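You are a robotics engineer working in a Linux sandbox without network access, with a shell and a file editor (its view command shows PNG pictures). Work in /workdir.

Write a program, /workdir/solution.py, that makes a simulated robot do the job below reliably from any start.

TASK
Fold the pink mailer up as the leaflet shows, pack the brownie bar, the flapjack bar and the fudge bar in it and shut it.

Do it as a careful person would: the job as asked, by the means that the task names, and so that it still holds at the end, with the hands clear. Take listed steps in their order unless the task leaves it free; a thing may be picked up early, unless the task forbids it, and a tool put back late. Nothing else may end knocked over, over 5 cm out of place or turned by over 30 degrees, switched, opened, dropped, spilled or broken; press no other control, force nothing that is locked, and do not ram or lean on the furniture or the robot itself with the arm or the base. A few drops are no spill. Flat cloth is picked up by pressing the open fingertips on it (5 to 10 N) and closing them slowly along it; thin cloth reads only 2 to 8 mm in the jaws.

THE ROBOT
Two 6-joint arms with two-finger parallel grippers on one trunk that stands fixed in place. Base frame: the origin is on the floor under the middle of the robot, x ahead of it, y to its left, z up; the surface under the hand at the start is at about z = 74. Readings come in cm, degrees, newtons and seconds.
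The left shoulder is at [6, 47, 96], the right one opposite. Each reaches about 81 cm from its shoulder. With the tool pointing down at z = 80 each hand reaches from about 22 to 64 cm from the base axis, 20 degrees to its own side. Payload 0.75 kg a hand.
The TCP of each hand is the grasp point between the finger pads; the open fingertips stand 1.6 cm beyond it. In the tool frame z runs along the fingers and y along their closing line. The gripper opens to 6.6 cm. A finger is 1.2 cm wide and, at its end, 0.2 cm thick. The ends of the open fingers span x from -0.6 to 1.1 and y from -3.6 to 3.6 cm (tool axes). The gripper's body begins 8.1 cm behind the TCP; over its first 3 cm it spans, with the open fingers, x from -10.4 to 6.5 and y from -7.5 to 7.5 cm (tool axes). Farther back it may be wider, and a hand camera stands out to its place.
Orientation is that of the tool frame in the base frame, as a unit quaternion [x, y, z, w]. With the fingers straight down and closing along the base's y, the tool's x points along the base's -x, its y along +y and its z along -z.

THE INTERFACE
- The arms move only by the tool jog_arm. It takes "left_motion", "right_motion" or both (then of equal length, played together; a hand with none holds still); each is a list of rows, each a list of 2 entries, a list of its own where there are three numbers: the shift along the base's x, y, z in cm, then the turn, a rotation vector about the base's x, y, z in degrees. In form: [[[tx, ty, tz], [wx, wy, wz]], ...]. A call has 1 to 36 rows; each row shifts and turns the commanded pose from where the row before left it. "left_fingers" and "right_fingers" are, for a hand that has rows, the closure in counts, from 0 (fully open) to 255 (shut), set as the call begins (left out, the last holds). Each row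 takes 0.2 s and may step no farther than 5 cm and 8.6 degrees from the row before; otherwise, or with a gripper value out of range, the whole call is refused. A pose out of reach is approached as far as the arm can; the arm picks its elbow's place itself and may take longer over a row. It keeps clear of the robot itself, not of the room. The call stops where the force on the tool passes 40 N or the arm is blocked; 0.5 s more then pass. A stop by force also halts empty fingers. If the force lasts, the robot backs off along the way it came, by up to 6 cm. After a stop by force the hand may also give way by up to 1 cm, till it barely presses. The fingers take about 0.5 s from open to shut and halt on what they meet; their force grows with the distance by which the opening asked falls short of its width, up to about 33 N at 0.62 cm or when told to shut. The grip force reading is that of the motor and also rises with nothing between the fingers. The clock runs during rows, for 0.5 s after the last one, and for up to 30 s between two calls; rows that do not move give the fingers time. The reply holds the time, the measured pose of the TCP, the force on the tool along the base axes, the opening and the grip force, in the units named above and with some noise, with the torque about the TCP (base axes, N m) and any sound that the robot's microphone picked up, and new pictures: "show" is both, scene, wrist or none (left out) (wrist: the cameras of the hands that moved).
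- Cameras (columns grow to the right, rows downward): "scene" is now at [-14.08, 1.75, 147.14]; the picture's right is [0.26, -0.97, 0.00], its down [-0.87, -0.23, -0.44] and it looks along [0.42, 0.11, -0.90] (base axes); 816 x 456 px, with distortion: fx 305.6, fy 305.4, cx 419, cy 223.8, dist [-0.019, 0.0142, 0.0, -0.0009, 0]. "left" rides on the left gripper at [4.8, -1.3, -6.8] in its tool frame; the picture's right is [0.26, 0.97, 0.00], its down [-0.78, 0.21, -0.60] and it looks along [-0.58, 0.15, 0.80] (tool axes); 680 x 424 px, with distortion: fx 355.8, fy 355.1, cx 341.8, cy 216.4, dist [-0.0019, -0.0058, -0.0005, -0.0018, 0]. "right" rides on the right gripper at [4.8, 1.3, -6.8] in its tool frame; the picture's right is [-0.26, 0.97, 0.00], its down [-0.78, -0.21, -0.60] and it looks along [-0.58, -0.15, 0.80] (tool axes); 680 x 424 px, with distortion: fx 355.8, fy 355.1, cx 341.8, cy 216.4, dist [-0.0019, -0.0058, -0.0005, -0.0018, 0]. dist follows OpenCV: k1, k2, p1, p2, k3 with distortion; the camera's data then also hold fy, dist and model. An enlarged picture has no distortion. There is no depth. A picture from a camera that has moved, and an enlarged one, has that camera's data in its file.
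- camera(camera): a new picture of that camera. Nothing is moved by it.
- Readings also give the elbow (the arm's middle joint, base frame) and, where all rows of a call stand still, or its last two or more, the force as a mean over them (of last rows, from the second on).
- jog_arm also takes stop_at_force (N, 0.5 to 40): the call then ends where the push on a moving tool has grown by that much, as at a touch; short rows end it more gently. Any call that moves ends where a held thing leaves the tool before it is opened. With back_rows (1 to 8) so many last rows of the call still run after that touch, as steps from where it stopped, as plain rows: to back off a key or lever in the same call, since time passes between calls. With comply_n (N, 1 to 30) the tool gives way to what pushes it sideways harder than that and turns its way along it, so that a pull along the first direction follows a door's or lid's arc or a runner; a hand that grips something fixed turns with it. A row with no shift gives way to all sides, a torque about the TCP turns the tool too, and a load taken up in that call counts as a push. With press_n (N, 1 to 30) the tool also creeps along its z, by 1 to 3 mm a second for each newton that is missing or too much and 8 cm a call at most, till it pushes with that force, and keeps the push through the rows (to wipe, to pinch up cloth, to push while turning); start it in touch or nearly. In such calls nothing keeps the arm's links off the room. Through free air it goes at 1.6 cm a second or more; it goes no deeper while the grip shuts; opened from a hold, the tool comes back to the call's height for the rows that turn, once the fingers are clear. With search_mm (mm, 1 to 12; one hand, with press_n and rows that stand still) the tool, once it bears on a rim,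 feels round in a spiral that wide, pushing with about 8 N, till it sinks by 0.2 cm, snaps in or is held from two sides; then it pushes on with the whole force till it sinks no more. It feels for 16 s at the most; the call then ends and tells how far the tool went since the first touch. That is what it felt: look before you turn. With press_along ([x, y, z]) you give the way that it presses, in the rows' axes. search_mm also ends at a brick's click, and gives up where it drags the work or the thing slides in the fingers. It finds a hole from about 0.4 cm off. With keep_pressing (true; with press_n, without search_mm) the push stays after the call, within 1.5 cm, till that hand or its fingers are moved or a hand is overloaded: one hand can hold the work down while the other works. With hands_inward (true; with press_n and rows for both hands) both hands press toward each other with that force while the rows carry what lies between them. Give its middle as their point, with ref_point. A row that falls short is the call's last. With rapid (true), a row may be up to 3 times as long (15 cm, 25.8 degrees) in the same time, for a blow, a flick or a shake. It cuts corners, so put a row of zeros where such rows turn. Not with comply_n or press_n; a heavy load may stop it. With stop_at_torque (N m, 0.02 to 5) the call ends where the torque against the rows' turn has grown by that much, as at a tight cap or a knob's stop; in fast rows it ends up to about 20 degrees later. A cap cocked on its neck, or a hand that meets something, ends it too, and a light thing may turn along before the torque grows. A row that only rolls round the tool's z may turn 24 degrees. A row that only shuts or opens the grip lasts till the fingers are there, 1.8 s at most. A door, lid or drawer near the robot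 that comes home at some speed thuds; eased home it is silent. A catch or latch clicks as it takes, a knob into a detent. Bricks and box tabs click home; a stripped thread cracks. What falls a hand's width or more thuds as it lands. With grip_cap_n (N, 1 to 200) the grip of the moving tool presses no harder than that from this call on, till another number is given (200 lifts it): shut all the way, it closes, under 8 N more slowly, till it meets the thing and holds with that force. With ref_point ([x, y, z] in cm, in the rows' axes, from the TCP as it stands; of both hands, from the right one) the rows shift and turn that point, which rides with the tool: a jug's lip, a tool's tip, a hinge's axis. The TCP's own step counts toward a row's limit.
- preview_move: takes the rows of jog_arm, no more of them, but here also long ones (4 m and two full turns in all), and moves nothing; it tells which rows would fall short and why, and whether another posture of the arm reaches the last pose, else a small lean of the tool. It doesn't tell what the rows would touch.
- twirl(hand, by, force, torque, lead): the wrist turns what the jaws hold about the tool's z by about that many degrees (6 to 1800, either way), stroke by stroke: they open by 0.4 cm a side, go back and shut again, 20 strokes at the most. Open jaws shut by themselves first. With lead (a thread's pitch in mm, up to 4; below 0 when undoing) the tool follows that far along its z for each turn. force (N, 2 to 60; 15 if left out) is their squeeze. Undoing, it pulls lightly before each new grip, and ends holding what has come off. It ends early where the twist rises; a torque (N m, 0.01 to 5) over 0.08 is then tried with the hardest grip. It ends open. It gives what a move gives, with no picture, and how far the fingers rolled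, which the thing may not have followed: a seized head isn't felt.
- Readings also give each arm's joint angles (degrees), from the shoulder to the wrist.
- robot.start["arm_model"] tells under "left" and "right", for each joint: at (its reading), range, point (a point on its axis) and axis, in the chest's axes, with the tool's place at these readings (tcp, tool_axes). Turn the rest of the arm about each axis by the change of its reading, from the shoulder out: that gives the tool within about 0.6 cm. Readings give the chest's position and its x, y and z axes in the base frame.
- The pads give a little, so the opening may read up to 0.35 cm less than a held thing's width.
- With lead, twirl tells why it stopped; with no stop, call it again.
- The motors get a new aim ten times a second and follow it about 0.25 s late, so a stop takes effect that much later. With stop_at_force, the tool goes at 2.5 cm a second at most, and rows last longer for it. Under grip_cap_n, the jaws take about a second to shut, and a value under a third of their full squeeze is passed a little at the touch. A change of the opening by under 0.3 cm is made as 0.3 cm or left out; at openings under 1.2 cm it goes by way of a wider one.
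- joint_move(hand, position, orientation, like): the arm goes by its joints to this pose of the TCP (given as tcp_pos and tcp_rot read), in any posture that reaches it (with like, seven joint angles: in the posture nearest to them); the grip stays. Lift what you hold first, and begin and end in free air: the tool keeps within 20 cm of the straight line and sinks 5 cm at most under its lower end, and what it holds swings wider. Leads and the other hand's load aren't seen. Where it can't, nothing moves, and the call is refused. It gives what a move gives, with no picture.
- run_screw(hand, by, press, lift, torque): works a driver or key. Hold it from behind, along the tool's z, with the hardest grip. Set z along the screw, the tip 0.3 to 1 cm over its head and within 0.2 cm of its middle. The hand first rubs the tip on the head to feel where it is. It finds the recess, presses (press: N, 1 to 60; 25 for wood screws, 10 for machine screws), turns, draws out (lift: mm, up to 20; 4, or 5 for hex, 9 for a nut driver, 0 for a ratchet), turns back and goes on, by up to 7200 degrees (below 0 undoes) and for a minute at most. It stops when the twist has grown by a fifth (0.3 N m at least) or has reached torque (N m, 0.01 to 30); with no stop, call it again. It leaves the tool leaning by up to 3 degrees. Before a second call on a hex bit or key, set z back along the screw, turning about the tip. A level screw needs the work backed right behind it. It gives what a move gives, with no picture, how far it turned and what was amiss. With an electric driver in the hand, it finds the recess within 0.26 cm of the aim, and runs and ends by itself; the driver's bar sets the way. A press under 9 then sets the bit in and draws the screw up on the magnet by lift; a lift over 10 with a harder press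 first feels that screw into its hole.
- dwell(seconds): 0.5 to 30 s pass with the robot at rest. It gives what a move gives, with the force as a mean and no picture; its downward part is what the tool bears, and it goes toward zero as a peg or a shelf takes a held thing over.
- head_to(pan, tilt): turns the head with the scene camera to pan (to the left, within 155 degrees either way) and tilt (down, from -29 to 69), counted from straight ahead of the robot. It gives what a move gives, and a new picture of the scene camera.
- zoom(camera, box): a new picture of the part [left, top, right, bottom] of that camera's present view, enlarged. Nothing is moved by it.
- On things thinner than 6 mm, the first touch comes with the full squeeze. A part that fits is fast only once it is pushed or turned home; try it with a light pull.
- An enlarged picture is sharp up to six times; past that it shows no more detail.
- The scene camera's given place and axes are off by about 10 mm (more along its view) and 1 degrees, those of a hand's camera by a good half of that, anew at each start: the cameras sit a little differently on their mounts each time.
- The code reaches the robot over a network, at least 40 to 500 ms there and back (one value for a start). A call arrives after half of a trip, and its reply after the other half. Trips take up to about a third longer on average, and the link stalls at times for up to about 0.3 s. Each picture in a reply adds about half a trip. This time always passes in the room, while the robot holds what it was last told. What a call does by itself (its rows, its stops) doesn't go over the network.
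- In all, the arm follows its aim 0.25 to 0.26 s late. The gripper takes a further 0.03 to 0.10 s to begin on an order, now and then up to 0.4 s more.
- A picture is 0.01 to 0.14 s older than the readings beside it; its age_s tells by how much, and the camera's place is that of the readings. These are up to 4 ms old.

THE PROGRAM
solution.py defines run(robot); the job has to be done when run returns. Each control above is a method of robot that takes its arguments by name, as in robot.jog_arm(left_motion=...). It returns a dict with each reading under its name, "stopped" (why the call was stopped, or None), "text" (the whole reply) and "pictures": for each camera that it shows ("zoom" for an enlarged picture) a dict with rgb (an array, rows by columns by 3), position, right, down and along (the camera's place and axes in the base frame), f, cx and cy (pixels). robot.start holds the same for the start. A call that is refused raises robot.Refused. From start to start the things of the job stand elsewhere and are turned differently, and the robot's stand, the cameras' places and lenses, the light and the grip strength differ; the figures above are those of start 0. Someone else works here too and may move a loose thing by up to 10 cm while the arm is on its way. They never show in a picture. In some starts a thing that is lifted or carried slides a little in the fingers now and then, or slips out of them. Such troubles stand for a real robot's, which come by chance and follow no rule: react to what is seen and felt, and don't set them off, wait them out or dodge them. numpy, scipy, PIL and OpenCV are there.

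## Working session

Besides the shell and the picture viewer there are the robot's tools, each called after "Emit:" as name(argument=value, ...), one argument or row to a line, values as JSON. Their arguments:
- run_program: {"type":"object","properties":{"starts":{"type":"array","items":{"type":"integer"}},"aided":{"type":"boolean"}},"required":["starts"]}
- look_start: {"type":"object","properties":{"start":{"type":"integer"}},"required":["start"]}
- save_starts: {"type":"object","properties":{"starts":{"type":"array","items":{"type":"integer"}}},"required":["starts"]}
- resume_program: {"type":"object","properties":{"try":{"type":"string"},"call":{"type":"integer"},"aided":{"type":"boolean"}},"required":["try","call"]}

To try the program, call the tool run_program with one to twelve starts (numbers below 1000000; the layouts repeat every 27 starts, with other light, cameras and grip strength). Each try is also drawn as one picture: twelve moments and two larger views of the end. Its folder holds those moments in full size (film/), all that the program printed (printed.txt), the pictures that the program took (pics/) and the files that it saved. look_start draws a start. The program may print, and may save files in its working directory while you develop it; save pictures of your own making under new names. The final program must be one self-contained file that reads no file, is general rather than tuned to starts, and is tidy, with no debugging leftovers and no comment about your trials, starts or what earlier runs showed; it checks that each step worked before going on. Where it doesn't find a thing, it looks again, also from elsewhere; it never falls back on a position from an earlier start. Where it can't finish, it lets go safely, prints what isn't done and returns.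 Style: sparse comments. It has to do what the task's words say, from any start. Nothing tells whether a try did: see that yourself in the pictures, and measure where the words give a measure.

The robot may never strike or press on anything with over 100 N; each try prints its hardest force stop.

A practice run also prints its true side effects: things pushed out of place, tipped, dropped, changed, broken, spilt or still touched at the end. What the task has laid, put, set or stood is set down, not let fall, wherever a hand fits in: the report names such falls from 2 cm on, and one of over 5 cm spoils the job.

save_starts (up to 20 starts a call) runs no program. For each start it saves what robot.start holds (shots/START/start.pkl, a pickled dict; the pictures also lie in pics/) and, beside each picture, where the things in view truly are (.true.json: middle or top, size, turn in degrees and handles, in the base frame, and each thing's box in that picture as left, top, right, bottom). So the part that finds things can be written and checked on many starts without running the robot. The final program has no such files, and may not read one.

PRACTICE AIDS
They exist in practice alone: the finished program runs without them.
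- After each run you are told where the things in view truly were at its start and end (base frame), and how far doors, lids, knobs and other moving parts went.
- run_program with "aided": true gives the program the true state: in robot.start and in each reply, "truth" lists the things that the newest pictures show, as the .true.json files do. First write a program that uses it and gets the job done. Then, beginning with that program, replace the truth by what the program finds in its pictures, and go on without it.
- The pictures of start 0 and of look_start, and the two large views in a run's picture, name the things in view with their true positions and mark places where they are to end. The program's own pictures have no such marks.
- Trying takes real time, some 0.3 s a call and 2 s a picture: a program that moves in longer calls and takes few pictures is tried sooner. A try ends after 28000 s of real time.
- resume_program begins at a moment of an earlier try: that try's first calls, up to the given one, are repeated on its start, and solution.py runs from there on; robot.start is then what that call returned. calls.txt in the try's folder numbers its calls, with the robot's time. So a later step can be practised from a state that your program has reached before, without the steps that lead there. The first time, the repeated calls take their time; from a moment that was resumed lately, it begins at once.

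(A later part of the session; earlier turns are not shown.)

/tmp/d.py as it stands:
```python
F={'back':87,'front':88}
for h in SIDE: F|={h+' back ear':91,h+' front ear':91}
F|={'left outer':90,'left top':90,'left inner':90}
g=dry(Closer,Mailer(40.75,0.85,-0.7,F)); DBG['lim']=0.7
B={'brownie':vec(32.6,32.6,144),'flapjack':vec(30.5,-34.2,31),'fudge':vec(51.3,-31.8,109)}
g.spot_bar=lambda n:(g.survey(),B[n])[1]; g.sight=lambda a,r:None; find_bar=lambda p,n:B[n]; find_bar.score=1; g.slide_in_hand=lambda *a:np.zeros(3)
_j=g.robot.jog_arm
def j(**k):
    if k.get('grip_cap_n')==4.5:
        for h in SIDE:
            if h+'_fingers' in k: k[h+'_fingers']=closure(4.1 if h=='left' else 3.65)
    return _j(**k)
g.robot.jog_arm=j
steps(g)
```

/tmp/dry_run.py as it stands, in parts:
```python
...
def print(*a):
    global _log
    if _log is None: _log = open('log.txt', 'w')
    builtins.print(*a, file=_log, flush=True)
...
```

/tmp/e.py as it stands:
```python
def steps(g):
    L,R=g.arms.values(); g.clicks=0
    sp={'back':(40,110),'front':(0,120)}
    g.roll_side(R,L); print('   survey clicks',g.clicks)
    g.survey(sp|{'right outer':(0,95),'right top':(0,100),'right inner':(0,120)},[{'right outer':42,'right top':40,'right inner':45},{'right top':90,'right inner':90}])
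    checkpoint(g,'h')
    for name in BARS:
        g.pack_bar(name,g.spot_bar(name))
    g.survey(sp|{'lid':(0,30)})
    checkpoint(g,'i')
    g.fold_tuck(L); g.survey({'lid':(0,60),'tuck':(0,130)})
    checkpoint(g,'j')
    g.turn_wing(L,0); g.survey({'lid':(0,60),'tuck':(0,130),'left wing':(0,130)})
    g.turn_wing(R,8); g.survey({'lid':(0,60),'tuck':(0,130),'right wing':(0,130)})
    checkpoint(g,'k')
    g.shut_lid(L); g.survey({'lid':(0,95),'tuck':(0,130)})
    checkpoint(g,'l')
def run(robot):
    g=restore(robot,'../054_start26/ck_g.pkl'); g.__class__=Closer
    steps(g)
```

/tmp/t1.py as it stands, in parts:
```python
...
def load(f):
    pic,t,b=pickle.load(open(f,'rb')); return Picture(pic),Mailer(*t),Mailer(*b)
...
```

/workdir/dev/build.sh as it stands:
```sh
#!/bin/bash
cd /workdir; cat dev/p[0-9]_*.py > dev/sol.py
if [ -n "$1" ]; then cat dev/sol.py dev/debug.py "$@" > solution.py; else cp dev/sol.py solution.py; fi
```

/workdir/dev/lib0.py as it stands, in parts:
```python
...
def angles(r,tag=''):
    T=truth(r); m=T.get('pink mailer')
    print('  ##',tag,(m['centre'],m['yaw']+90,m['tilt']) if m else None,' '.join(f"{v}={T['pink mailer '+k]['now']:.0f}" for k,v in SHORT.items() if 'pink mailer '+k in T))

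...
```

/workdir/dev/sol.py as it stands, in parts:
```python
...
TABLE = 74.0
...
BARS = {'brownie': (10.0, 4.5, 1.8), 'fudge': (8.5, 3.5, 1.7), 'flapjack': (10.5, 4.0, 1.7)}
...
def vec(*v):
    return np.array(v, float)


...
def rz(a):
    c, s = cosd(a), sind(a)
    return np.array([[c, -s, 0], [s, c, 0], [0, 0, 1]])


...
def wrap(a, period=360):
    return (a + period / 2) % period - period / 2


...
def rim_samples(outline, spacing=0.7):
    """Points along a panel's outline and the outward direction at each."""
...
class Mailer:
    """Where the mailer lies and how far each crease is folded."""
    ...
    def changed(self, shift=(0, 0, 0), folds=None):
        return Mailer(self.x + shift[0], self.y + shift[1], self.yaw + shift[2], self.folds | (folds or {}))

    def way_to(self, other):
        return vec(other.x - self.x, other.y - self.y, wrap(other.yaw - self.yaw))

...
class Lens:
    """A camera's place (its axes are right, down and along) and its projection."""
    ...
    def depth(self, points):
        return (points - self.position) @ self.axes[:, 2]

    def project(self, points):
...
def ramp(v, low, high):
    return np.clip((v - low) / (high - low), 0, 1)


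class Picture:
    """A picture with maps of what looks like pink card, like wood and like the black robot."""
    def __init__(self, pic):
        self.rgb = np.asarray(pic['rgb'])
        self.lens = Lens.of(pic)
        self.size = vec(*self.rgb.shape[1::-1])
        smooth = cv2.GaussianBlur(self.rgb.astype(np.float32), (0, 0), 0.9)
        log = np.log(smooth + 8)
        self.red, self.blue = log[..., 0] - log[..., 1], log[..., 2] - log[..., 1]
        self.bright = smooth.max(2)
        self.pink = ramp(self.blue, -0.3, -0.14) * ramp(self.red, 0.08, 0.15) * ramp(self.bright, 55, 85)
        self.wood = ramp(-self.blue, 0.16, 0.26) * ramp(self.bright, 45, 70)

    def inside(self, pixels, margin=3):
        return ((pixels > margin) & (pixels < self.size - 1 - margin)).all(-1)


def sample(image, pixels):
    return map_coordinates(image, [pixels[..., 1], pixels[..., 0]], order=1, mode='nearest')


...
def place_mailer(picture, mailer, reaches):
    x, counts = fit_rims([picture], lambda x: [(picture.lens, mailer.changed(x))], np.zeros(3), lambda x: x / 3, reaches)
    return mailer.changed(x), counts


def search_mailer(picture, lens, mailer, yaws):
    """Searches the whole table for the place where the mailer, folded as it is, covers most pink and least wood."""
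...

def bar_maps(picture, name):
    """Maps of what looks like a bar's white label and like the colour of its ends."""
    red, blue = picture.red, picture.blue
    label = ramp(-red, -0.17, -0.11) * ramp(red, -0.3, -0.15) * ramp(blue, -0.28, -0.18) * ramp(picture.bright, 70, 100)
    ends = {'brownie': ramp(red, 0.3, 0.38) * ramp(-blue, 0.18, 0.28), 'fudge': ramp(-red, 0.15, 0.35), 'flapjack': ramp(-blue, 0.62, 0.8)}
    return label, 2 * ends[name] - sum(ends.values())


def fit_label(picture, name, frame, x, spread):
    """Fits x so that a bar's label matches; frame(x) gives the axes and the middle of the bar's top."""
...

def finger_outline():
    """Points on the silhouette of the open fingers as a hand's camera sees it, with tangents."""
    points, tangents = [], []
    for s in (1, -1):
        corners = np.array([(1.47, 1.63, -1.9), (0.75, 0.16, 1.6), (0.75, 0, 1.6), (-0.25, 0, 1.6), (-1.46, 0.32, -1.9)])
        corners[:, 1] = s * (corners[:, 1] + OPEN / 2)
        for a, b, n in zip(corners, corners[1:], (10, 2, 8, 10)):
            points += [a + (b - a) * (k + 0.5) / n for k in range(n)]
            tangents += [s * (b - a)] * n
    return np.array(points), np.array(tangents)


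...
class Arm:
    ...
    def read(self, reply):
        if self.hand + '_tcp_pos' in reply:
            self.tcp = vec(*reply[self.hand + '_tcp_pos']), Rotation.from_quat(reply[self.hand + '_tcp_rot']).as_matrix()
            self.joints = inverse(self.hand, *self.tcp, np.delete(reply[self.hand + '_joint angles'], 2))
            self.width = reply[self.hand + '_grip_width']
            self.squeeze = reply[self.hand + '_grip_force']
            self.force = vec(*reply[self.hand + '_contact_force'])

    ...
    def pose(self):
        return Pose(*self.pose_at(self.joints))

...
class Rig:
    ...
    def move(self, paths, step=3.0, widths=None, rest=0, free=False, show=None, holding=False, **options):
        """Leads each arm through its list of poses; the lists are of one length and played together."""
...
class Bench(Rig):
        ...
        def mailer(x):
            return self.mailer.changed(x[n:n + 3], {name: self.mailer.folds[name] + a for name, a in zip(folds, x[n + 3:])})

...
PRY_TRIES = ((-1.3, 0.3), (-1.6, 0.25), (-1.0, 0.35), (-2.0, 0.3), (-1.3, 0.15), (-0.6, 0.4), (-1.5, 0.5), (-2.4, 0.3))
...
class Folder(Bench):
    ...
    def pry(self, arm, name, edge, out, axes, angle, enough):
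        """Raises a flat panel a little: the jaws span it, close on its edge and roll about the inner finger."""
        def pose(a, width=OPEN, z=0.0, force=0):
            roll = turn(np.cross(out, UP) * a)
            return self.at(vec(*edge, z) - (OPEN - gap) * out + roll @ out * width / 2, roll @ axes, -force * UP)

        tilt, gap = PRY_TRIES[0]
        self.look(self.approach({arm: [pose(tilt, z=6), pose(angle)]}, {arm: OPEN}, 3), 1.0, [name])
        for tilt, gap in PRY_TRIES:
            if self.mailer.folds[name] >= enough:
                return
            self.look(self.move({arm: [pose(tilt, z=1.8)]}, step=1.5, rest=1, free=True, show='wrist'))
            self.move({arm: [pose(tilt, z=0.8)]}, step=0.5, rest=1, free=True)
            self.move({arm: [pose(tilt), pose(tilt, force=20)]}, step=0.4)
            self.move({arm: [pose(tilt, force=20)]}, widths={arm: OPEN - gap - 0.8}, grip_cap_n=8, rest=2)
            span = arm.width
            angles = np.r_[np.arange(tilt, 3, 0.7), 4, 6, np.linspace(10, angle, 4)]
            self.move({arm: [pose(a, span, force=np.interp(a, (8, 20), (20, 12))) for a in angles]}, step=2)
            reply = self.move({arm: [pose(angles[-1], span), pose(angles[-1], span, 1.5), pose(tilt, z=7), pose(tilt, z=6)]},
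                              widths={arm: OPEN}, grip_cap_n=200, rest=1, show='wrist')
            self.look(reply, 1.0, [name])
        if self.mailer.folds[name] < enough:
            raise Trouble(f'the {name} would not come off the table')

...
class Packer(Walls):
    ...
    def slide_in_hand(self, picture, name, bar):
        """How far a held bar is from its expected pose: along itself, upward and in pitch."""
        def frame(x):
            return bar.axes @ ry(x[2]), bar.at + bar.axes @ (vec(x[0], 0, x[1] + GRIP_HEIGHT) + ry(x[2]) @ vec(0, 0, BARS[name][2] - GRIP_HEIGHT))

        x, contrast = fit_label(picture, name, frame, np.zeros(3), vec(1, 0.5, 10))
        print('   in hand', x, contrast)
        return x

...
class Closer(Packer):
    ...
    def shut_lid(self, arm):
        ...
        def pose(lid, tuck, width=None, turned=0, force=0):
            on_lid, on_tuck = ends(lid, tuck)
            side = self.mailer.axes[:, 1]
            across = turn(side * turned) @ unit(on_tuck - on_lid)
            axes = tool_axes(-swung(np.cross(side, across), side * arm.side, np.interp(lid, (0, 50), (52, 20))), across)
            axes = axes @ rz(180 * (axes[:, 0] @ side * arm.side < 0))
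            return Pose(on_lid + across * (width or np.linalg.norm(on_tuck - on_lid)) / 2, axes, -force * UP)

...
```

```bash
cd /workdir/runs/055_start26; python3 - <<'P'
import cv2,numpy as np
a=[cv2.imread(f) for f in ('298_fit_right.png','304_fit_right.png','305_fit_right.png','../054_start26/'+sorted(f for f in __import__('os').listdir('../054_start26') if 'fit_left' in f)[0])]
cv2.imwrite('/tmp/m.png',np.vstack([np.hstack(a[:2]),np.hstack(a[2:])]))
P
grep -h look ../0{41,42,44,47,48,50}_start26/log.txt | grep inner | cut -c1-150
```

```text
   look [ 0.06  0.39 -0.53] arm [-0. -0. -0.] [28.  1.] {'left inner': np.float64(-0.7)} [41.26  4.29 -1.43]
   look [ 0.05 -0.1   0.06] arm [-0.  0. -0.] [28.  0.] {'left inner': np.float64(1.0)} [41.31  4.21 -1.42]
   look [-0.08  0.12  0.11] arm [ 0. -0. -0.] [27.  1.] {'left inner': np.float64(1.4)} [41.29  4.34 -1.25]
   look [ 0.04 -0.1  -0.02] arm [-0.  0.  0.] [29.  0.] {'left inner': np.float64(9.2)} [41.36  4.21 -1.17]
   look [-0.    0.24  0.15] arm [-0.02 -0.    0.02] [29. 15.] {'left inner': np.float64(10.4)} [41.36  4.45 -1.02]
   look [-0.19  0.4  -0.5 ] arm [ 0.   -0.   -0.03] [25.  3.] {'left inner': np.float64(0.4)} [40.71  4.6  -1.4 ]
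   look [ 0.09 -0.14  0.22] arm [-0.    0.   -0.01] [24.  1.] {'left inner': np.float64(0.2)} [40.79  4.46 -1.15]
   look [ 0.05 -0.09  0.05] arm [-0.    0.   -0.03] [26.  0.] {'left inner': np.float64(3.5)} [40.81  4.34 -1.18]
   look [ 0.12 -0.04 -0.03] arm [-0.    0.   -0.02] [27.  0.] {'left inner': np.float64(6.4)} [40.92  4.28 -1.14]
   look [ 0.14  0.08 -0.27] arm [ 0.01 -0.    0.  ] [31. 29.] {'left inner': np.float64(5.3)} [41.06  4.37 -1.4 ]
   look [-0.11  0.43 -0.77] arm [ 0.   -0.   -0.02] [22.  0.] {'left inner': np.float64(0.8)} [40.59  4.43 -1.67]
   look [ 0.01 -0.03 -0.04] arm [-0.    0.   -0.01] [20.  0.] {'left inner': np.float64(4.6)} [40.58  4.36 -1.7 ]
   look [ 0.03 -0.06 -0.09] arm [-0.    0.   -0.01] [21.  0.] {'left inner': np.float64(7.7)} [40.65  4.26 -1.66]
   look [ 0.13  0.05 -0.2 ] arm [-0. -0.  0.] [27.  1.] {'left inner': np.float64(6.7)} [40.79  4.31 -1.86]
   look [-0.07  0.02  0.25] arm [ 0. -0. -0.] [16.  1.] {'left inner': np.float64(1.8)} [40.65  0.06 -1.39]
   look [ 0.08 -0.16  0.11] arm [-0.  0. -0.] [14.  1.] {'left inner': np.float64(-0.0)} [40.8  -0.13 -1.15]
   look [ 0.18 -0.45 -0.13] arm [-0.  0.  0.] [14.  3.] {'left inner': np.float64(0.1)} [40.94 -0.59 -1.34]
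   look [-0.12  0.04 -0.14] arm [ 0. -0. -0.] [16.  1.] {'left inner': np.float64(1.1)} [40.88 -0.58 -1.31]
   look [ 0.19 -0.05  0.54] arm [-0.  0.  0.] [15.  0.] {'left inner': np.float64(5.0)} [41.07 -0.64 -0.74]
   look [ 0.24 -0.17  0.05] arm [-0.  0.  0.] [16.  1.] {'left inner': np.float64(6.6)} [41.29 -0.84 -0.6 ]
   look [ 0.06  0.05 -0.74] arm [-0.   -0.    0.01] [31.  2.] {'left inner': np.float64(5.8)} [41.35 -0.79 -1.35]
   look [-0.13  0.05  0.13] arm [ 0. -0.  0.] [14.  0.] {'left inner': np.float64(2.1)} [41.55  0.28 -1.12]
   look [ 0.02 -0.1  -0.2 ] arm [-0.    0.   -0.04] [12.  1.] {'left inner': np.float64(0.4)} [41.66  0.14 -1.09]
   look [ 0.02 -0.03  0.21] arm [-0.    0.   -0.01] [15.  0.] {'left inner': np.float64(5.2)} [41.72  0.1  -0.75]
   look [ 0.2   0.04 -0.38] arm [-0.   -0.   -0.01] [28.  0.] {'left inner': np.float64(3.7)} [41.92  0.14 -1.14]
   look [-0.07  0.06  0.18] arm [ 0. -0. -0.] [12.  0.] {'left inner': np.float64(10.4)} [40.49  0.43  0.05]
   look [ 0.13  0.06 -0.52] arm [-0.   -0.   -0.02] [28.  3.] {'left inner': np.float64(9.7)} [40.61  0.49 -0.48]
```

View /tmp/m.png

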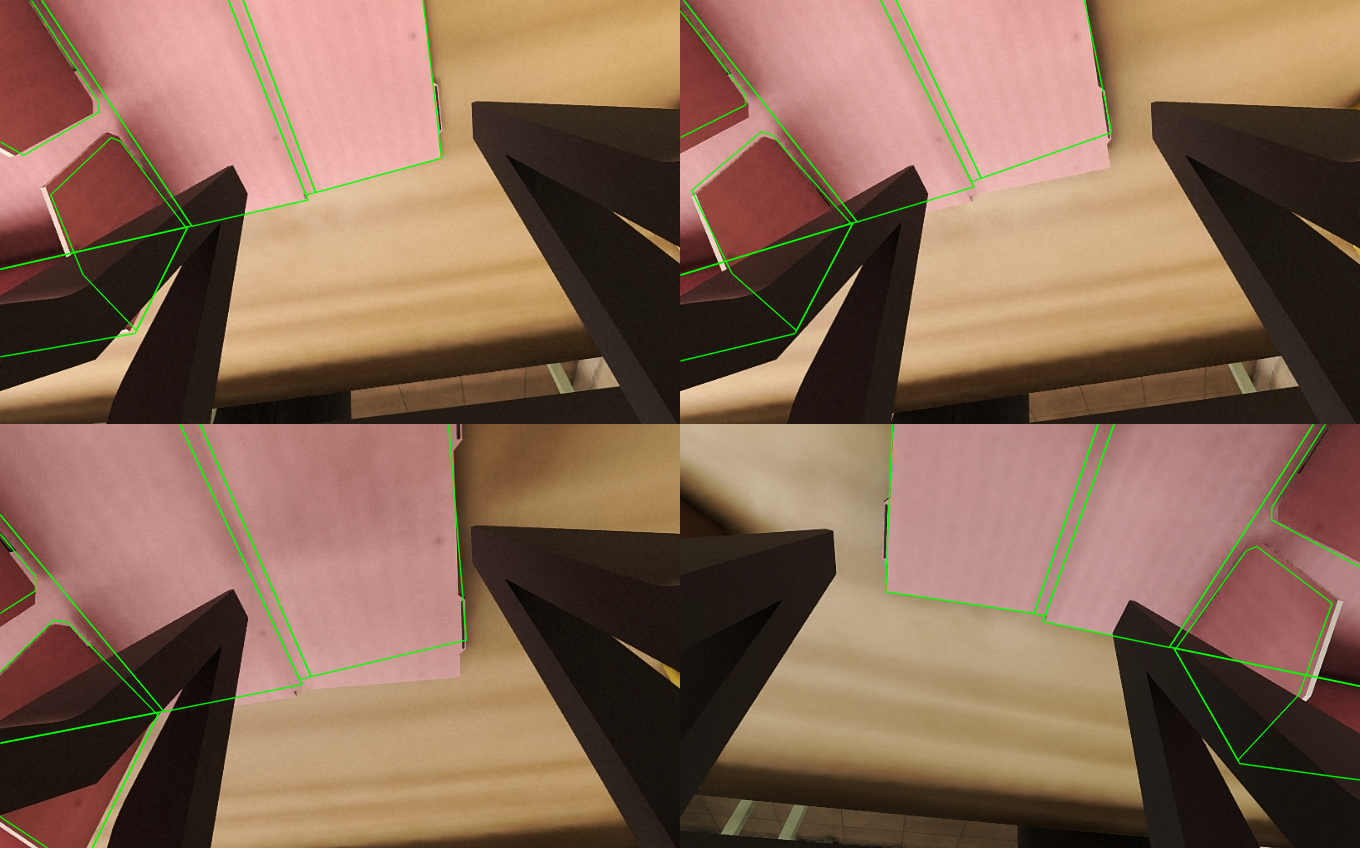

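```bash
cd /workdir; dev/build.sh /tmp/e.py; cat > /tmp/a.py <<'P'
import json,pickle,glob
from sol import *
np.set_printoptions(precision=2,suppress=True,linewidth=200)
# 2D histograms of (red, blue) per picture
tiles=[]
files=[f'/workdir/shots/{s}/pics/000_{c}.png' for s in range(0,27,2) for c in ('left','right','scene')][:39]+sorted(glob.glob('/workdir/runs/055_start26/pics/*right.png'))[:3]+sorted(glob.glob('/workdir/runs/054_start26/pics/*left.png'))[:2]+sorted(glob.glob('/workdir/runs/054_start26/pics/*zoom.png'))[:1]
for f in files:
    rgb=cv2.imread(f)[...,::-1]; sm=cv2.GaussianBlur(rgb.astype(np.float32),(0,0),0.9); log=np.log(sm+8)
    red,blue=log[...,0]-log[...,1],log[...,2]-log[...,1]; ok=sm.max(2)>70
    H=np.histogram2d(blue[ok],red[ok],bins=[170,170],range=[[-0.7,0.2],[-0.1,0.8]])[0]
    im=cv2.cvtColor((np.log1p(H)/np.log1p(300)*255).clip(0,255).astype(np.uint8),cv2.COLOR_GRAY2BGR)
    P=lambda r,b:(int((r+0.1)/0.9*170),int((b+0.7)/0.9*170))
    cv2.line(im,P(-0.1,-0.21),P(0.8,-0.21),(0,0,255),1); cv2.line(im,P(-0.1,0.17),P(0.8,-0.73),(0,255,0),1); cv2.line(im,P(0,-.7),P(0,.2),(120,60,0),1)
    cv2.putText(im,f.split('/')[-3][:3]+f.split('_')[-1][0],(110,15),0,0.45,(0,255,255)); im[0]=im[:,0]=90
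    tiles.append(im)
cv2.imwrite('/tmp/m.png',np.vstack([np.hstack(tiles[i:i+9]) for i in range(0,45,9)]))
P
dev/py /tmp/a.py
```

```text
(no output)
```

View /tmp/m.png

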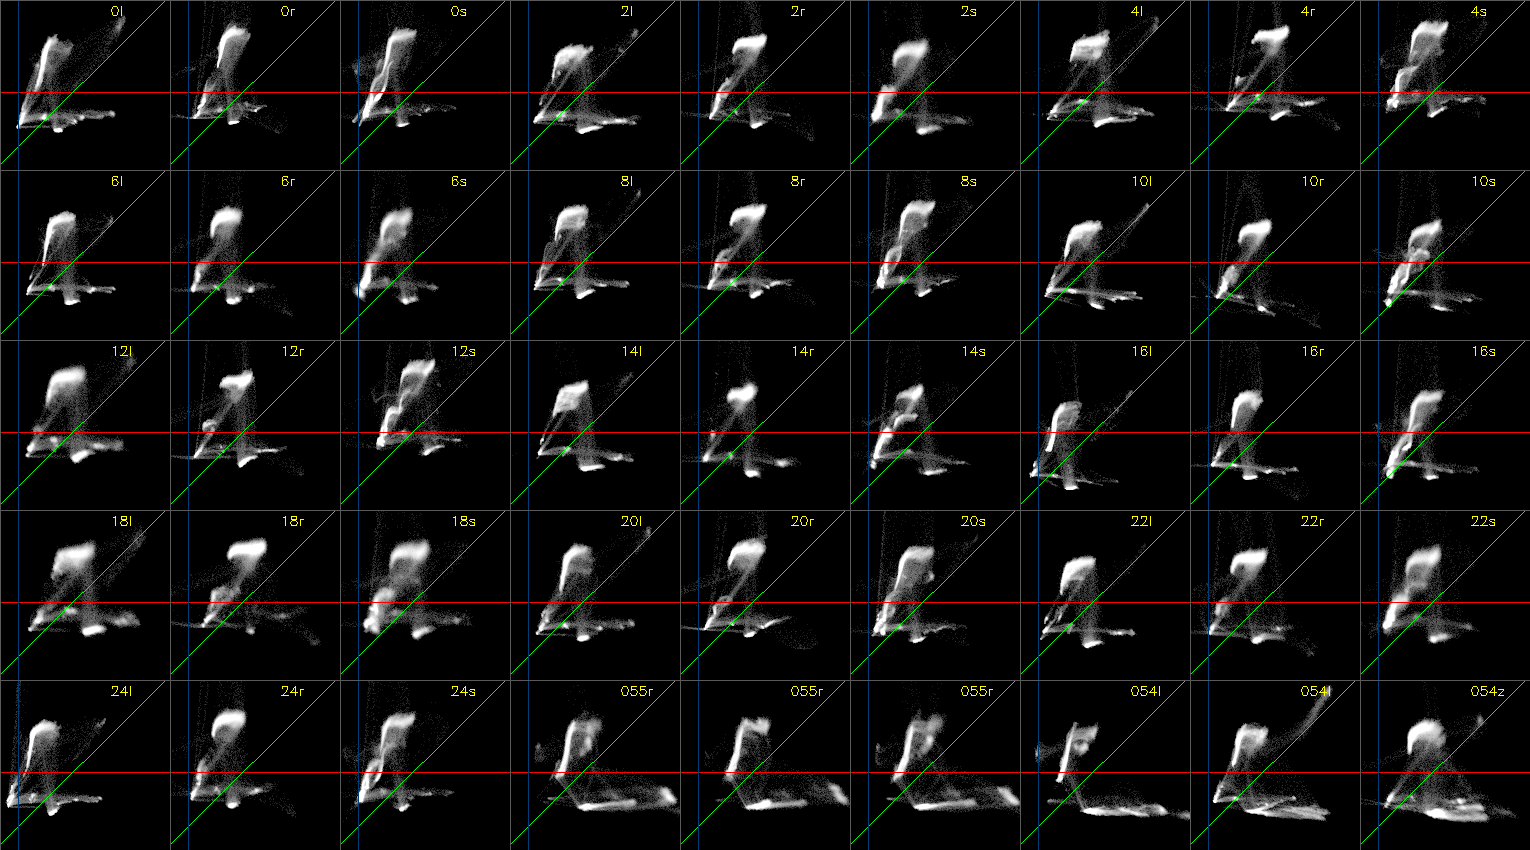

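```bash
cd /workdir; cat > dev/ed.py <<'P'
def sub(p,*pairs):
    p='/workdir/dev/'+p if '/' not in p else p
    s=open(p).read()
    for a,b in zip(pairs[::2],pairs[1::2]):
        assert s.count(a)==1,(p,a,s.count(a))
        s=s.replace(a,b)
    open(p,'w').write(s)
P
cp dev/sol.py dev/sol_old.py
cat > /tmp/a.py <<'P'
from ed import sub
sub('p2_vision.py','''        self.pink = ramp(self.blue, -0.3, -0.14) * ramp(self.red, 0.08, 0.15) * ramp(self.bright, 55, 85)
        self.wood = ramp(-self.blue, 0.16, 0.26) * ramp(self.bright, 45, 70)
''','''        magenta = self.red + self.blue
        self.pink = ramp(magenta, 0.0, 0.13) * ramp(self.blue, -0.34, -0.2) * ramp(self.bright, 55, 85)
        self.wood = ramp(-magenta, -0.08, 0.0) * np.maximum(ramp(-self.blue, 0.16, 0.26) * ramp(self.bright, 45, 70), ramp(self.bright, 120, 150))
''')
P
dev/py /tmp/a.py; dev/build.sh /tmp/e.py; cat > /tmp/a.py <<'P'
import json,pickle,glob
import sol,sol_old,cv2,numpy as np
np.set_printoptions(precision=2,suppress=True,linewidth=200)
tiles=[]
for f in [f'/workdir/shots/{s}/pics/000_{c}.png' for s,c in ((16,'left'),(24,'left'),(12,'scene'),(18,'left'))]+sorted(glob.glob('/workdir/runs/055_start26/pics/*right.png'))[2:3]+sorted(glob.glob('/workdir/runs/054_start26/pics/*zoom.png'))[-1:]:
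    rgb=cv2.imread(f)[...,::-1]; d=dict(rgb=rgb,right=[1,0,0],down=[0,1,0],along=[0,0,1],position=[0,0,0],f=1,cx=0,cy=0)
    row=[rgb[...,::-1]]+[(np.dstack([P.wood*0.6,P.wood*0.6,P.pink])*255).astype(np.uint8) for P in (sol_old.Picture(d),sol.Picture(d))]
    tiles.append(np.hstack([cv2.resize(r,(260,160),interpolation=cv2.INTER_AREA) for r in row]))
cv2.imwrite('/tmp/m.png',np.vstack([np.hstack(tiles[i:i+2]) for i in (0,2,4)]))
for M in (sol_old,sol):
    out=[]
    for f in sorted(glob.glob('/workdir/runs/*/sw_*.pkl')):
        rgb,lens,t,m=pickle.load(open(f,'rb'))
        P=M.Picture(dict(rgb=rgb,right=[1,0,0],down=[0,1,0],along=[0,0,1],position=[0,0,0],f=1,cx=0,cy=0)); P.lens=M.Lens(**lens)
        T=M.Mailer(*t); mm,c=M.place_mailer(P,T.changed((-0.5,0,0)),(1.5,0.7,0.3)); out.append(np.r_[T.way_to(mm),c])
    out=np.array(out); print(len(out),np.median(out,0),out.std(0))
    E=[]
    for s in range(27):
        st=pickle.load(open(f'/workdir/shots/{s}/start.pkl','rb')); P=M.Picture(st['pictures']['scene'])
        d=json.load(open(f'/workdir/shots/{s}/pics/000_scene.true.json')); d=d if isinstance(d,list) else d['things']; t=d[0]
        sc,m=M.search_mailer(P,P.lens,M.Mailer(32,0,0),range(-180,180,5)); m,c=M.place_mailer(P,m,(3,1.8,0.8))
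        E.append(np.r_[M.Mailer(*t['centre'][:2],t['yaw']+90).way_to(m),sc,c])
    E=np.array(E); print(E.min(0),E.max(0),E.mean(0))
P
dev/py /tmp/a.py
```

```text
38 [ -0.68   0.08  -0.42 195.5   28.5 ] [ 0.05  0.15  0.34 33.56 29.16]
[ -3.43  -1.8   -1.47   0.69 102.     0.  ] [  2.61   1.78   1.22   0.94 187.    69.  ] [  0.08  -0.01  -0.2    0.83 150.04  11.52]
38 [ -0.7    0.07  -0.29 212.    34.5 ] [ 0.05  0.06  0.33 41.79 28.81]
[-3.61 -1.91 -1.44  0.7  93.    0.  ] [  2.64   1.77   1.1    0.94 187.    62.  ] [  0.05  -0.04  -0.19   0.83 148.7   10.37]
```

View /tmp/m.png

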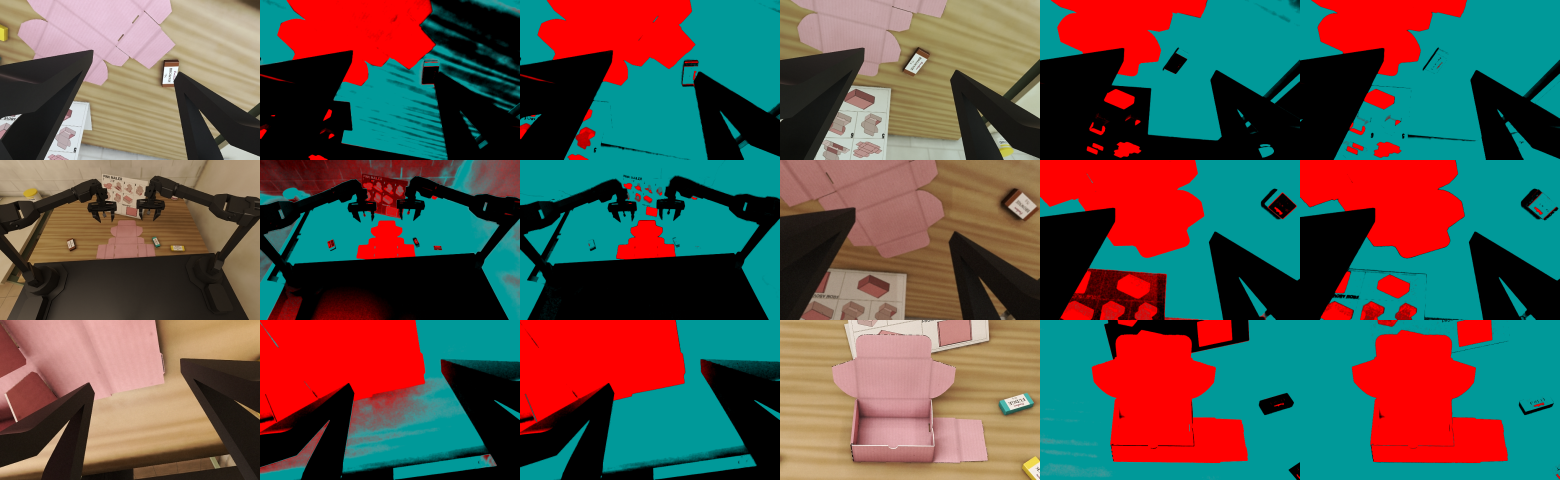

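```bash
cd /workdir; cat > /tmp/b.py <<'P'
from ed import sub
s=open('/workdir/dev/p2_vision.py').read()
a=s.index('def bar_maps'); b=s.index('def finger_outline')
s=s[:a]+'''def fit_label(picture, name, frame, spread):
    """Fits x so that a bar's white label matches; frame(x) gives the axes and the middle of the bar's top."""
    points, outward = rim_samples(vec(0.35 * BARS[name][0], 0.5 * BARS[name][1]) * np.array([(-1, -1), (-1, 1), (1, 1), (1, -1)]), 0.25)
    x = np.zeros(len(spread))

    def pixels(x, out):
        R, t = frame(x)
        return picture.lens.project((points + out * outward) @ R.T + t)

    def contrast(x):
        outer = pixels(x, blur)
        return ((sample(blurred, pixels(x, -blur)) - sample(blurred, outer)) * picture.inside(outer)).mean()

    scale = picture.lens.focal[0] / picture.lens.depth(frame(x)[1])
    level = np.percentile(sample(picture.white, pixels(x, -0.7)), 75)
    for blur in np.maximum((0.6, 0.25, 0.1), 1 / scale):
        blurred = cv2.GaussianBlur(ramp(picture.white, level - 0.35, level - 0.1), (0, 0), blur * scale)
        x = minimize(lambda x: 0.01 * np.sum((x / spread) ** 2) - contrast(x), x, method='Nelder-Mead',
                     options={'initial_simplex': x + blur * np.r_[[0 * spread], np.diag(spread)], 'xatol': 0.01}).x
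    return x


def find_bar(picture, name):
    """Searches the table for a white label between ends of a bar's colour. Returns its x, y and yaw, or None."""
    length, width, height = BARS[name]
    colours = {'brownie': ramp(picture.red, 0.3, 0.38) * ramp(-picture.blue, 0.18, 0.28), 'fudge': ramp(-picture.red, 0.15, 0.35),
               'flapjack': ramp(-picture.blue, 0.62, 0.8)}
    cell, corner, shape = 0.35, vec(10, -66), (190, 378)
    grid = np.dstack([*(np.indices(shape) * cell + corner[:, None, None]), np.full(shape, TABLE + height)]).reshape(-1, 3)
    pixels = picture.lens.project(grid)
    seen = picture.inside(pixels) & (picture.lens.depth(grid) > 2)
    white = np.float32(sample(picture.white, pixels)).reshape(shape)
    ends = np.float32(sample(2 * colours[name] - sum(colours.values()), pixels) * seen).reshape(shape)
    offsets = np.moveaxis(np.indices((41, 41)) - 20, 0, -1) * cell
    best = 0.0, None
    for yaw in range(0, 180, 6):
        u, v = np.moveaxis(np.abs(offsets @ rz(yaw)[:2, :2]), -1, 0)
        middle, top = (u < 0.35 * length) & (v < width / 2), (u < length / 2) & (v < width / 2)
        around = (u < length / 2) & (v < width / 2 + 0.8) & ~middle
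        label, beside, colour = (cv2.filter2D(image, -1, zone / np.float32(zone.sum()))
                                 for image, zone in ((white, middle), (white, around), (ends, top & ~middle)))
        score = ramp(label - beside, 0.05, 0.7) * colour
        if score.max() > best[0]:
            best = score.max(), vec(*(corner + cell * vec(*np.unravel_index(score.argmax(), shape))), yaw)
    find_bar.score = best[0]
    if best[0] < 0.18:
        return None
    bar = best[1]
    return bar + fit_label(picture, name, lambda x: (rz(bar[2] + x[2]), vec(*(bar + x)[:2], TABLE + height)), vec(1, 1, 12))


'''+s[b:]
open('/workdir/dev/p2_vision.py','w').write(s)
sub('p2_vision.py',"        self.bright = smooth.max(2)\n","        self.bright, self.white = smooth.max(2), np.maximum(log.min(2), 4)\n")
sub('p7_bars.py',"""        x, contrast = fit_label(picture, name, frame, np.zeros(3), vec(1, 0.5, 10))
        print('   in hand', x, contrast)
""","""        x = fit_label(picture, name, frame, vec(1, 0.5, 10))
        print('   in hand', x)
""")
sub('p5_fold.py',"""        for tilt, gap in PRY_TRIES:
            if self.mailer.folds[name] >= enough:
                return
""","""        holds = 0
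        for tilt, gap in PRY_TRIES:
            if self.mailer.folds[name] >= enough or holds >= 3:
                return
""","""            reply = self.move({arm: [pose(angles[-1], span), pose""","""            holds += arm.squeeze > 3 and arm.width > 5.9
            reply = self.move({arm: [pose(angles[-1], span), pose""")
sub('p8_lid.py',"np.interp(lid, (0, 50), (52, 20))","np.interp(lid, (0, 50), (60, 20))")
P
dev/py /tmp/b.py; dev/build.sh /tmp/e.py; cat > /tmp/a.py <<'P'
import json,pickle,time
from sol import *
np.set_printoptions(precision=2,suppress=True,linewidth=200)
good=[];t0=time.time();n=0
for s in range(27):
    st=pickle.load(open(f'/workdir/shots/{s}/start.pkl','rb'))
    T={}
    for cam in ('scene','left','right'):
        d=json.load(open(f'/workdir/shots/{s}/pics/000_{cam}.true.json')); d=d if isinstance(d,list) else d['things']
        T.update({t['name']:t for t in d})
    out=[]
    for cam in ('scene','left','right'):
        P=Picture(st['pictures'][cam])
        for name in BARS:
            b=find_bar(P,name); t=T[name+' bar']; n+=1
            if b is None:
                if cam=='scene' or find_bar.score>0.1: out.append(f'{cam[0]}:{name[:2]} none {find_bar.score:.2f}')
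                continue
            e=np.r_[b[:2]-t['centre'][:2],wrap(b[2]-t['yaw'],180)]
            if np.hypot(*e[:2])>6 or abs(e[2])>6 or find_bar.score<0.3: out.append(f'{cam[0]}:{name[:2]} {e} {find_bar.score:.2f}')
            else: good.append(np.r_[cam=='scene',e,find_bar.score])
    if out: print(s,*out,sep=' | ')
good=np.array(good)
for k in (0,1): print(k,(good[:,0]==k).sum(),good[good[:,0]==k].mean(0),good[good[:,0]==k].std(0))
P
cp /tmp/a.py dev/t_bars.py; dev/py /tmp/a.py;  dev/dry.sh "$(cat /tmp/d.py)" 2>&1 | grep -v '  bar' | cut -c1-190 | tail -6
```

```text
1 | r:fu none 0.11
4 | l:fu none 0.15 | r:br [ 15.97 -55.91  37.96] 0.36
7 | r:br [  5.05 -62.39  12.62] 0.22
9 | l:br [-2.31  1.05  3.41] 0.23
12 | r:br none 0.12
14 | s:fl none 0.02
17 | r:br [ 10.74 -65.04 -18.91] 0.23
18 | r:br [  18.67 -107.04   18.16] 0.37
20 | r:br none 0.11
22 | l:br none 0.11
23 | r:br [ 23.54 -63.12  41.07] 0.33
26 | l:br [-4.72 -4.86  3.46] 0.30
0 69 [ 0.    0.28 -0.04  0.36  0.82] [0.   1.41 1.56 2.12 0.17]
1 80 [ 1.   -0.12  0.06 -0.04  0.79] [0.   1.56 1.23 0.9  0.12]
== h
== i
== j
== k
   near l rows shut_lid B87 rail/tuck=0.1
== l
```

```bash
cd /workdir; cat > /tmp/b.py <<'P'
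from ed import sub
sub('p2_vision.py',"""    colours = {'brownie': ramp(picture.red, 0.3, 0.38) * ramp(-picture.blue, 0.18, 0.28), 'fudge': ramp(-picture.red, 0.15, 0.35),
               'flapjack': ramp(-picture.blue, 0.62, 0.8)}
""","""    wood = min(np.median(np.r_[picture.red[(picture.blue < -0.3) & (picture.bright > 70)], 0.2]), 0.34)
    colours = {'brownie': ramp(picture.red - wood, 0.09, 0.17) * ramp(-picture.blue, 0.18, 0.28),
               'fudge': ramp(-picture.red, 0.15, 0.35), 'flapjack': ramp(-picture.blue, 0.62, 0.8)}
""")
P
dev/py /tmp/b.py; dev/build.sh /tmp/e.py; dev/py dev/t_bars.py
```

```text
1 | r:fu none 0.11
4 | l:fu none 0.15
9 | l:br [-2.31  1.05  3.41] 0.22
14 | s:fl none 0.02
22 | l:br none 0.12
23 | r:br [ 23.54 -63.12  41.07] 0.19
26 | l:br [-4.72 -4.86  3.46] 0.31
0 69 [ 0.    0.28 -0.04  0.37  0.83] [0.   1.41 1.56 2.12 0.17]
1 80 [ 1.   -0.12  0.06 -0.04  0.78] [0.   1.56 1.23 0.89 0.12]
```

Emit:
resume_program(
  try="054_start26",
  call=295,
  aided=true,
)

```text
start 26: the program crashed; ended at 874 s after 60 calls; force stops 0; side effects: none; picture: runs/056_start26/film.png
truly, at the start (base frame, cm): pink mailer middle [31.5, -3.0, 74.1], turned -87.0 degrees; brownie bar middle [32.6, 32.6, 74.9], turned 144.0 degrees; pink mailer inside top [31.9, -2.9, 74.2], turned -87.0 degrees; flapjack bar middle [30.5, -34.2, 74.8], turned 31.0 degrees; fudge bar middle [51.3, -31.8, 74.8], turned 109.0 degrees; pink mailer left outer wall middle [30.9, 9.8, 74.1], turned to 0.0 degrees (shut 90.0, open 0.0); pink mailer left back ear middle [40.1, 9.5, 74.1], turned to 0.0 degrees (shut 90.0, open 0.0); pink mailer left wall top middle [30.7, 13.2, 74.1], turned to 0.0 degrees (shut 90.0, open 0.0); pink mailer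 left inner wall middle [30.6, 16.6, 74.1], turned to 0.0 degrees (shut 90.0, open 0.0); pink mailer back wall middle [40.8, -2.5, 74.1], turned to -0.0 degrees (shut 90.0, open 0.0); pink mailer left front ear middle [21.8, 8.6, 74.1], turned to -0.0 degrees (shut 90.0, open 0.0); pink mailer left lid wing middle [49.6, 9.1, 74.1], turned to 0.0 degrees (shut 90.0, open 0.0); pink mailer right inner wall middle [32.5, -22.6, 74.1], turned to 0.0 degrees (shut 90.0, open 0.0); pink mailer right wall top middle [32.3, -19.2, 74.1], turned to 0.0 degrees (shut 90.0, open 0.0); pink mailer front wall middle [22.3, -3.4, 74.1], turned to 0.0 degrees (shut 90.0, open 0.0); pink mailer right outer wall middle [32.2, -15.7, 74.1], turned to 0.0 degrees (shut 90.0, open 0.0)
truly, at the end (base frame, cm): pink mailer middle [41.8, 1.6, 74.1], turned -91.0 degrees; brownie bar middle [42.2, 6.3, 75.1], turned -3.0 degrees; pink mailer inside top [42.2, 1.5, 74.2], turned -91.0 degrees; flapjack bar middle [30.5, -34.2, 74.8], turned 31.0 degrees; fudge bar middle [48.1, -41.3, 74.8], turned 109.0 degrees; pink mailer right wall top middle [41.6, -12.0, 79.3], turned to 60.1 degrees (shut 90.0, open 0.0); pink mailer right lid wing middle [48.3, -9.7, 86.6], turned to 0.0 degrees (shut 90.0, open 0.0); pink mailer right inner wall middle [41.7, -9.0, 80.8], turned to 45.5 degrees (shut 90.0, open 0.0); pink mailer right outer wall middle [41.7, -10.1, 76.6], turned to 50.9 degrees (shut 90.0, open 0.0); pink mailer right back ear middle [45.2, -7.9, 77.3], turned to 88.9 degrees (shut 90.0, open 0.0); pink mailer right front ear middle [38.2, -7.8, 77.3], turned to 88.9 degrees (shut 90.0, open 0.0); pink mailer lid middle [48.4, 1.5, 86.5], turned to 0.5 degrees (shut 90.0,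 open 0.0); pink mailer back wall middle [48.1, 1.5, 77.3], turned to 87.5 degrees (shut 90.0, open 0.0); pink mailer tuck flap middle [48.7, 1.5, 95.3], turned to 0.1 degrees (shut 90.0, open 0.0); pink mailer front wall middle [35.6, 1.6, 77.3], turned to 87.5 degrees (shut 90.0, open 0.0); leaflet middle [78.4, -5.6, 87.3], turned -74.0 degrees
truly, parts that move: pink mailer left outer wall turns from 90 (shut) to 0 (open) degrees: 0 at the start, 0 to 89.6 on the way, 89.6 at the end; pink mailer left back ear turns from 90 (shut) to 0 (open) degrees: 0 at the start, 0 to 89.5 on the way, 89.5 at the end; pink mailer left wall top turns from 90 (shut) to 0 (open) degrees: 0 at the start, 0 to 87.7 on the way, 87.6 at the end; pink mailer left inner wall turns from 90 (shut) to 0 (open) degrees: 0 at the start, 0 to 92.5 on the way, 91.9 at the end; pink mailer back wall turns from 90 (shut) to 0 (open) degrees: -0 at the start, -0 to 87.5 on the way, 87.5 at the end; pink mailer left front ear turns from 90 (shut) to 0 (open) degrees: -0 at the start, -0 to 89.5 on the way, 89.5 at the end; pink mailer left lid wing turns from 90 (shut) to 0 (open) degrees: 0 at the start, 0 to 1.7 on the way, 1.7 at the end; pink mailer right inner wall turns from 90 (shut) to 0 (open) degrees: 0 at the start, 0 to 82.2 on the way, 45.5 at the end
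Traceback (most recent call last):
  File "solution.py", line 1595, in run
    steps(g)
    ~~~~~^^^
  File "solution.py", line 1583, in steps
    g.pack_bar(name,g.spot_bar(name))
    ~~~~~~~~~~^^^^^^^^^^^^^^^^^^^^^^^
  File "solution.py", line 1326, in pack_bar
    arm, pitch = self.lift_bar(name, bar, way, (-12, -16))
                 ~~~~~~~~~~~~~^^^^^^^^^^^^^^^^^^^^^^^^^^^^
  File "solution.py", line 1284, in lift_bar
    raise Trouble(f'the {name} bar has moved')
sol_dbg.Trouble: the fudge bar has moved
```

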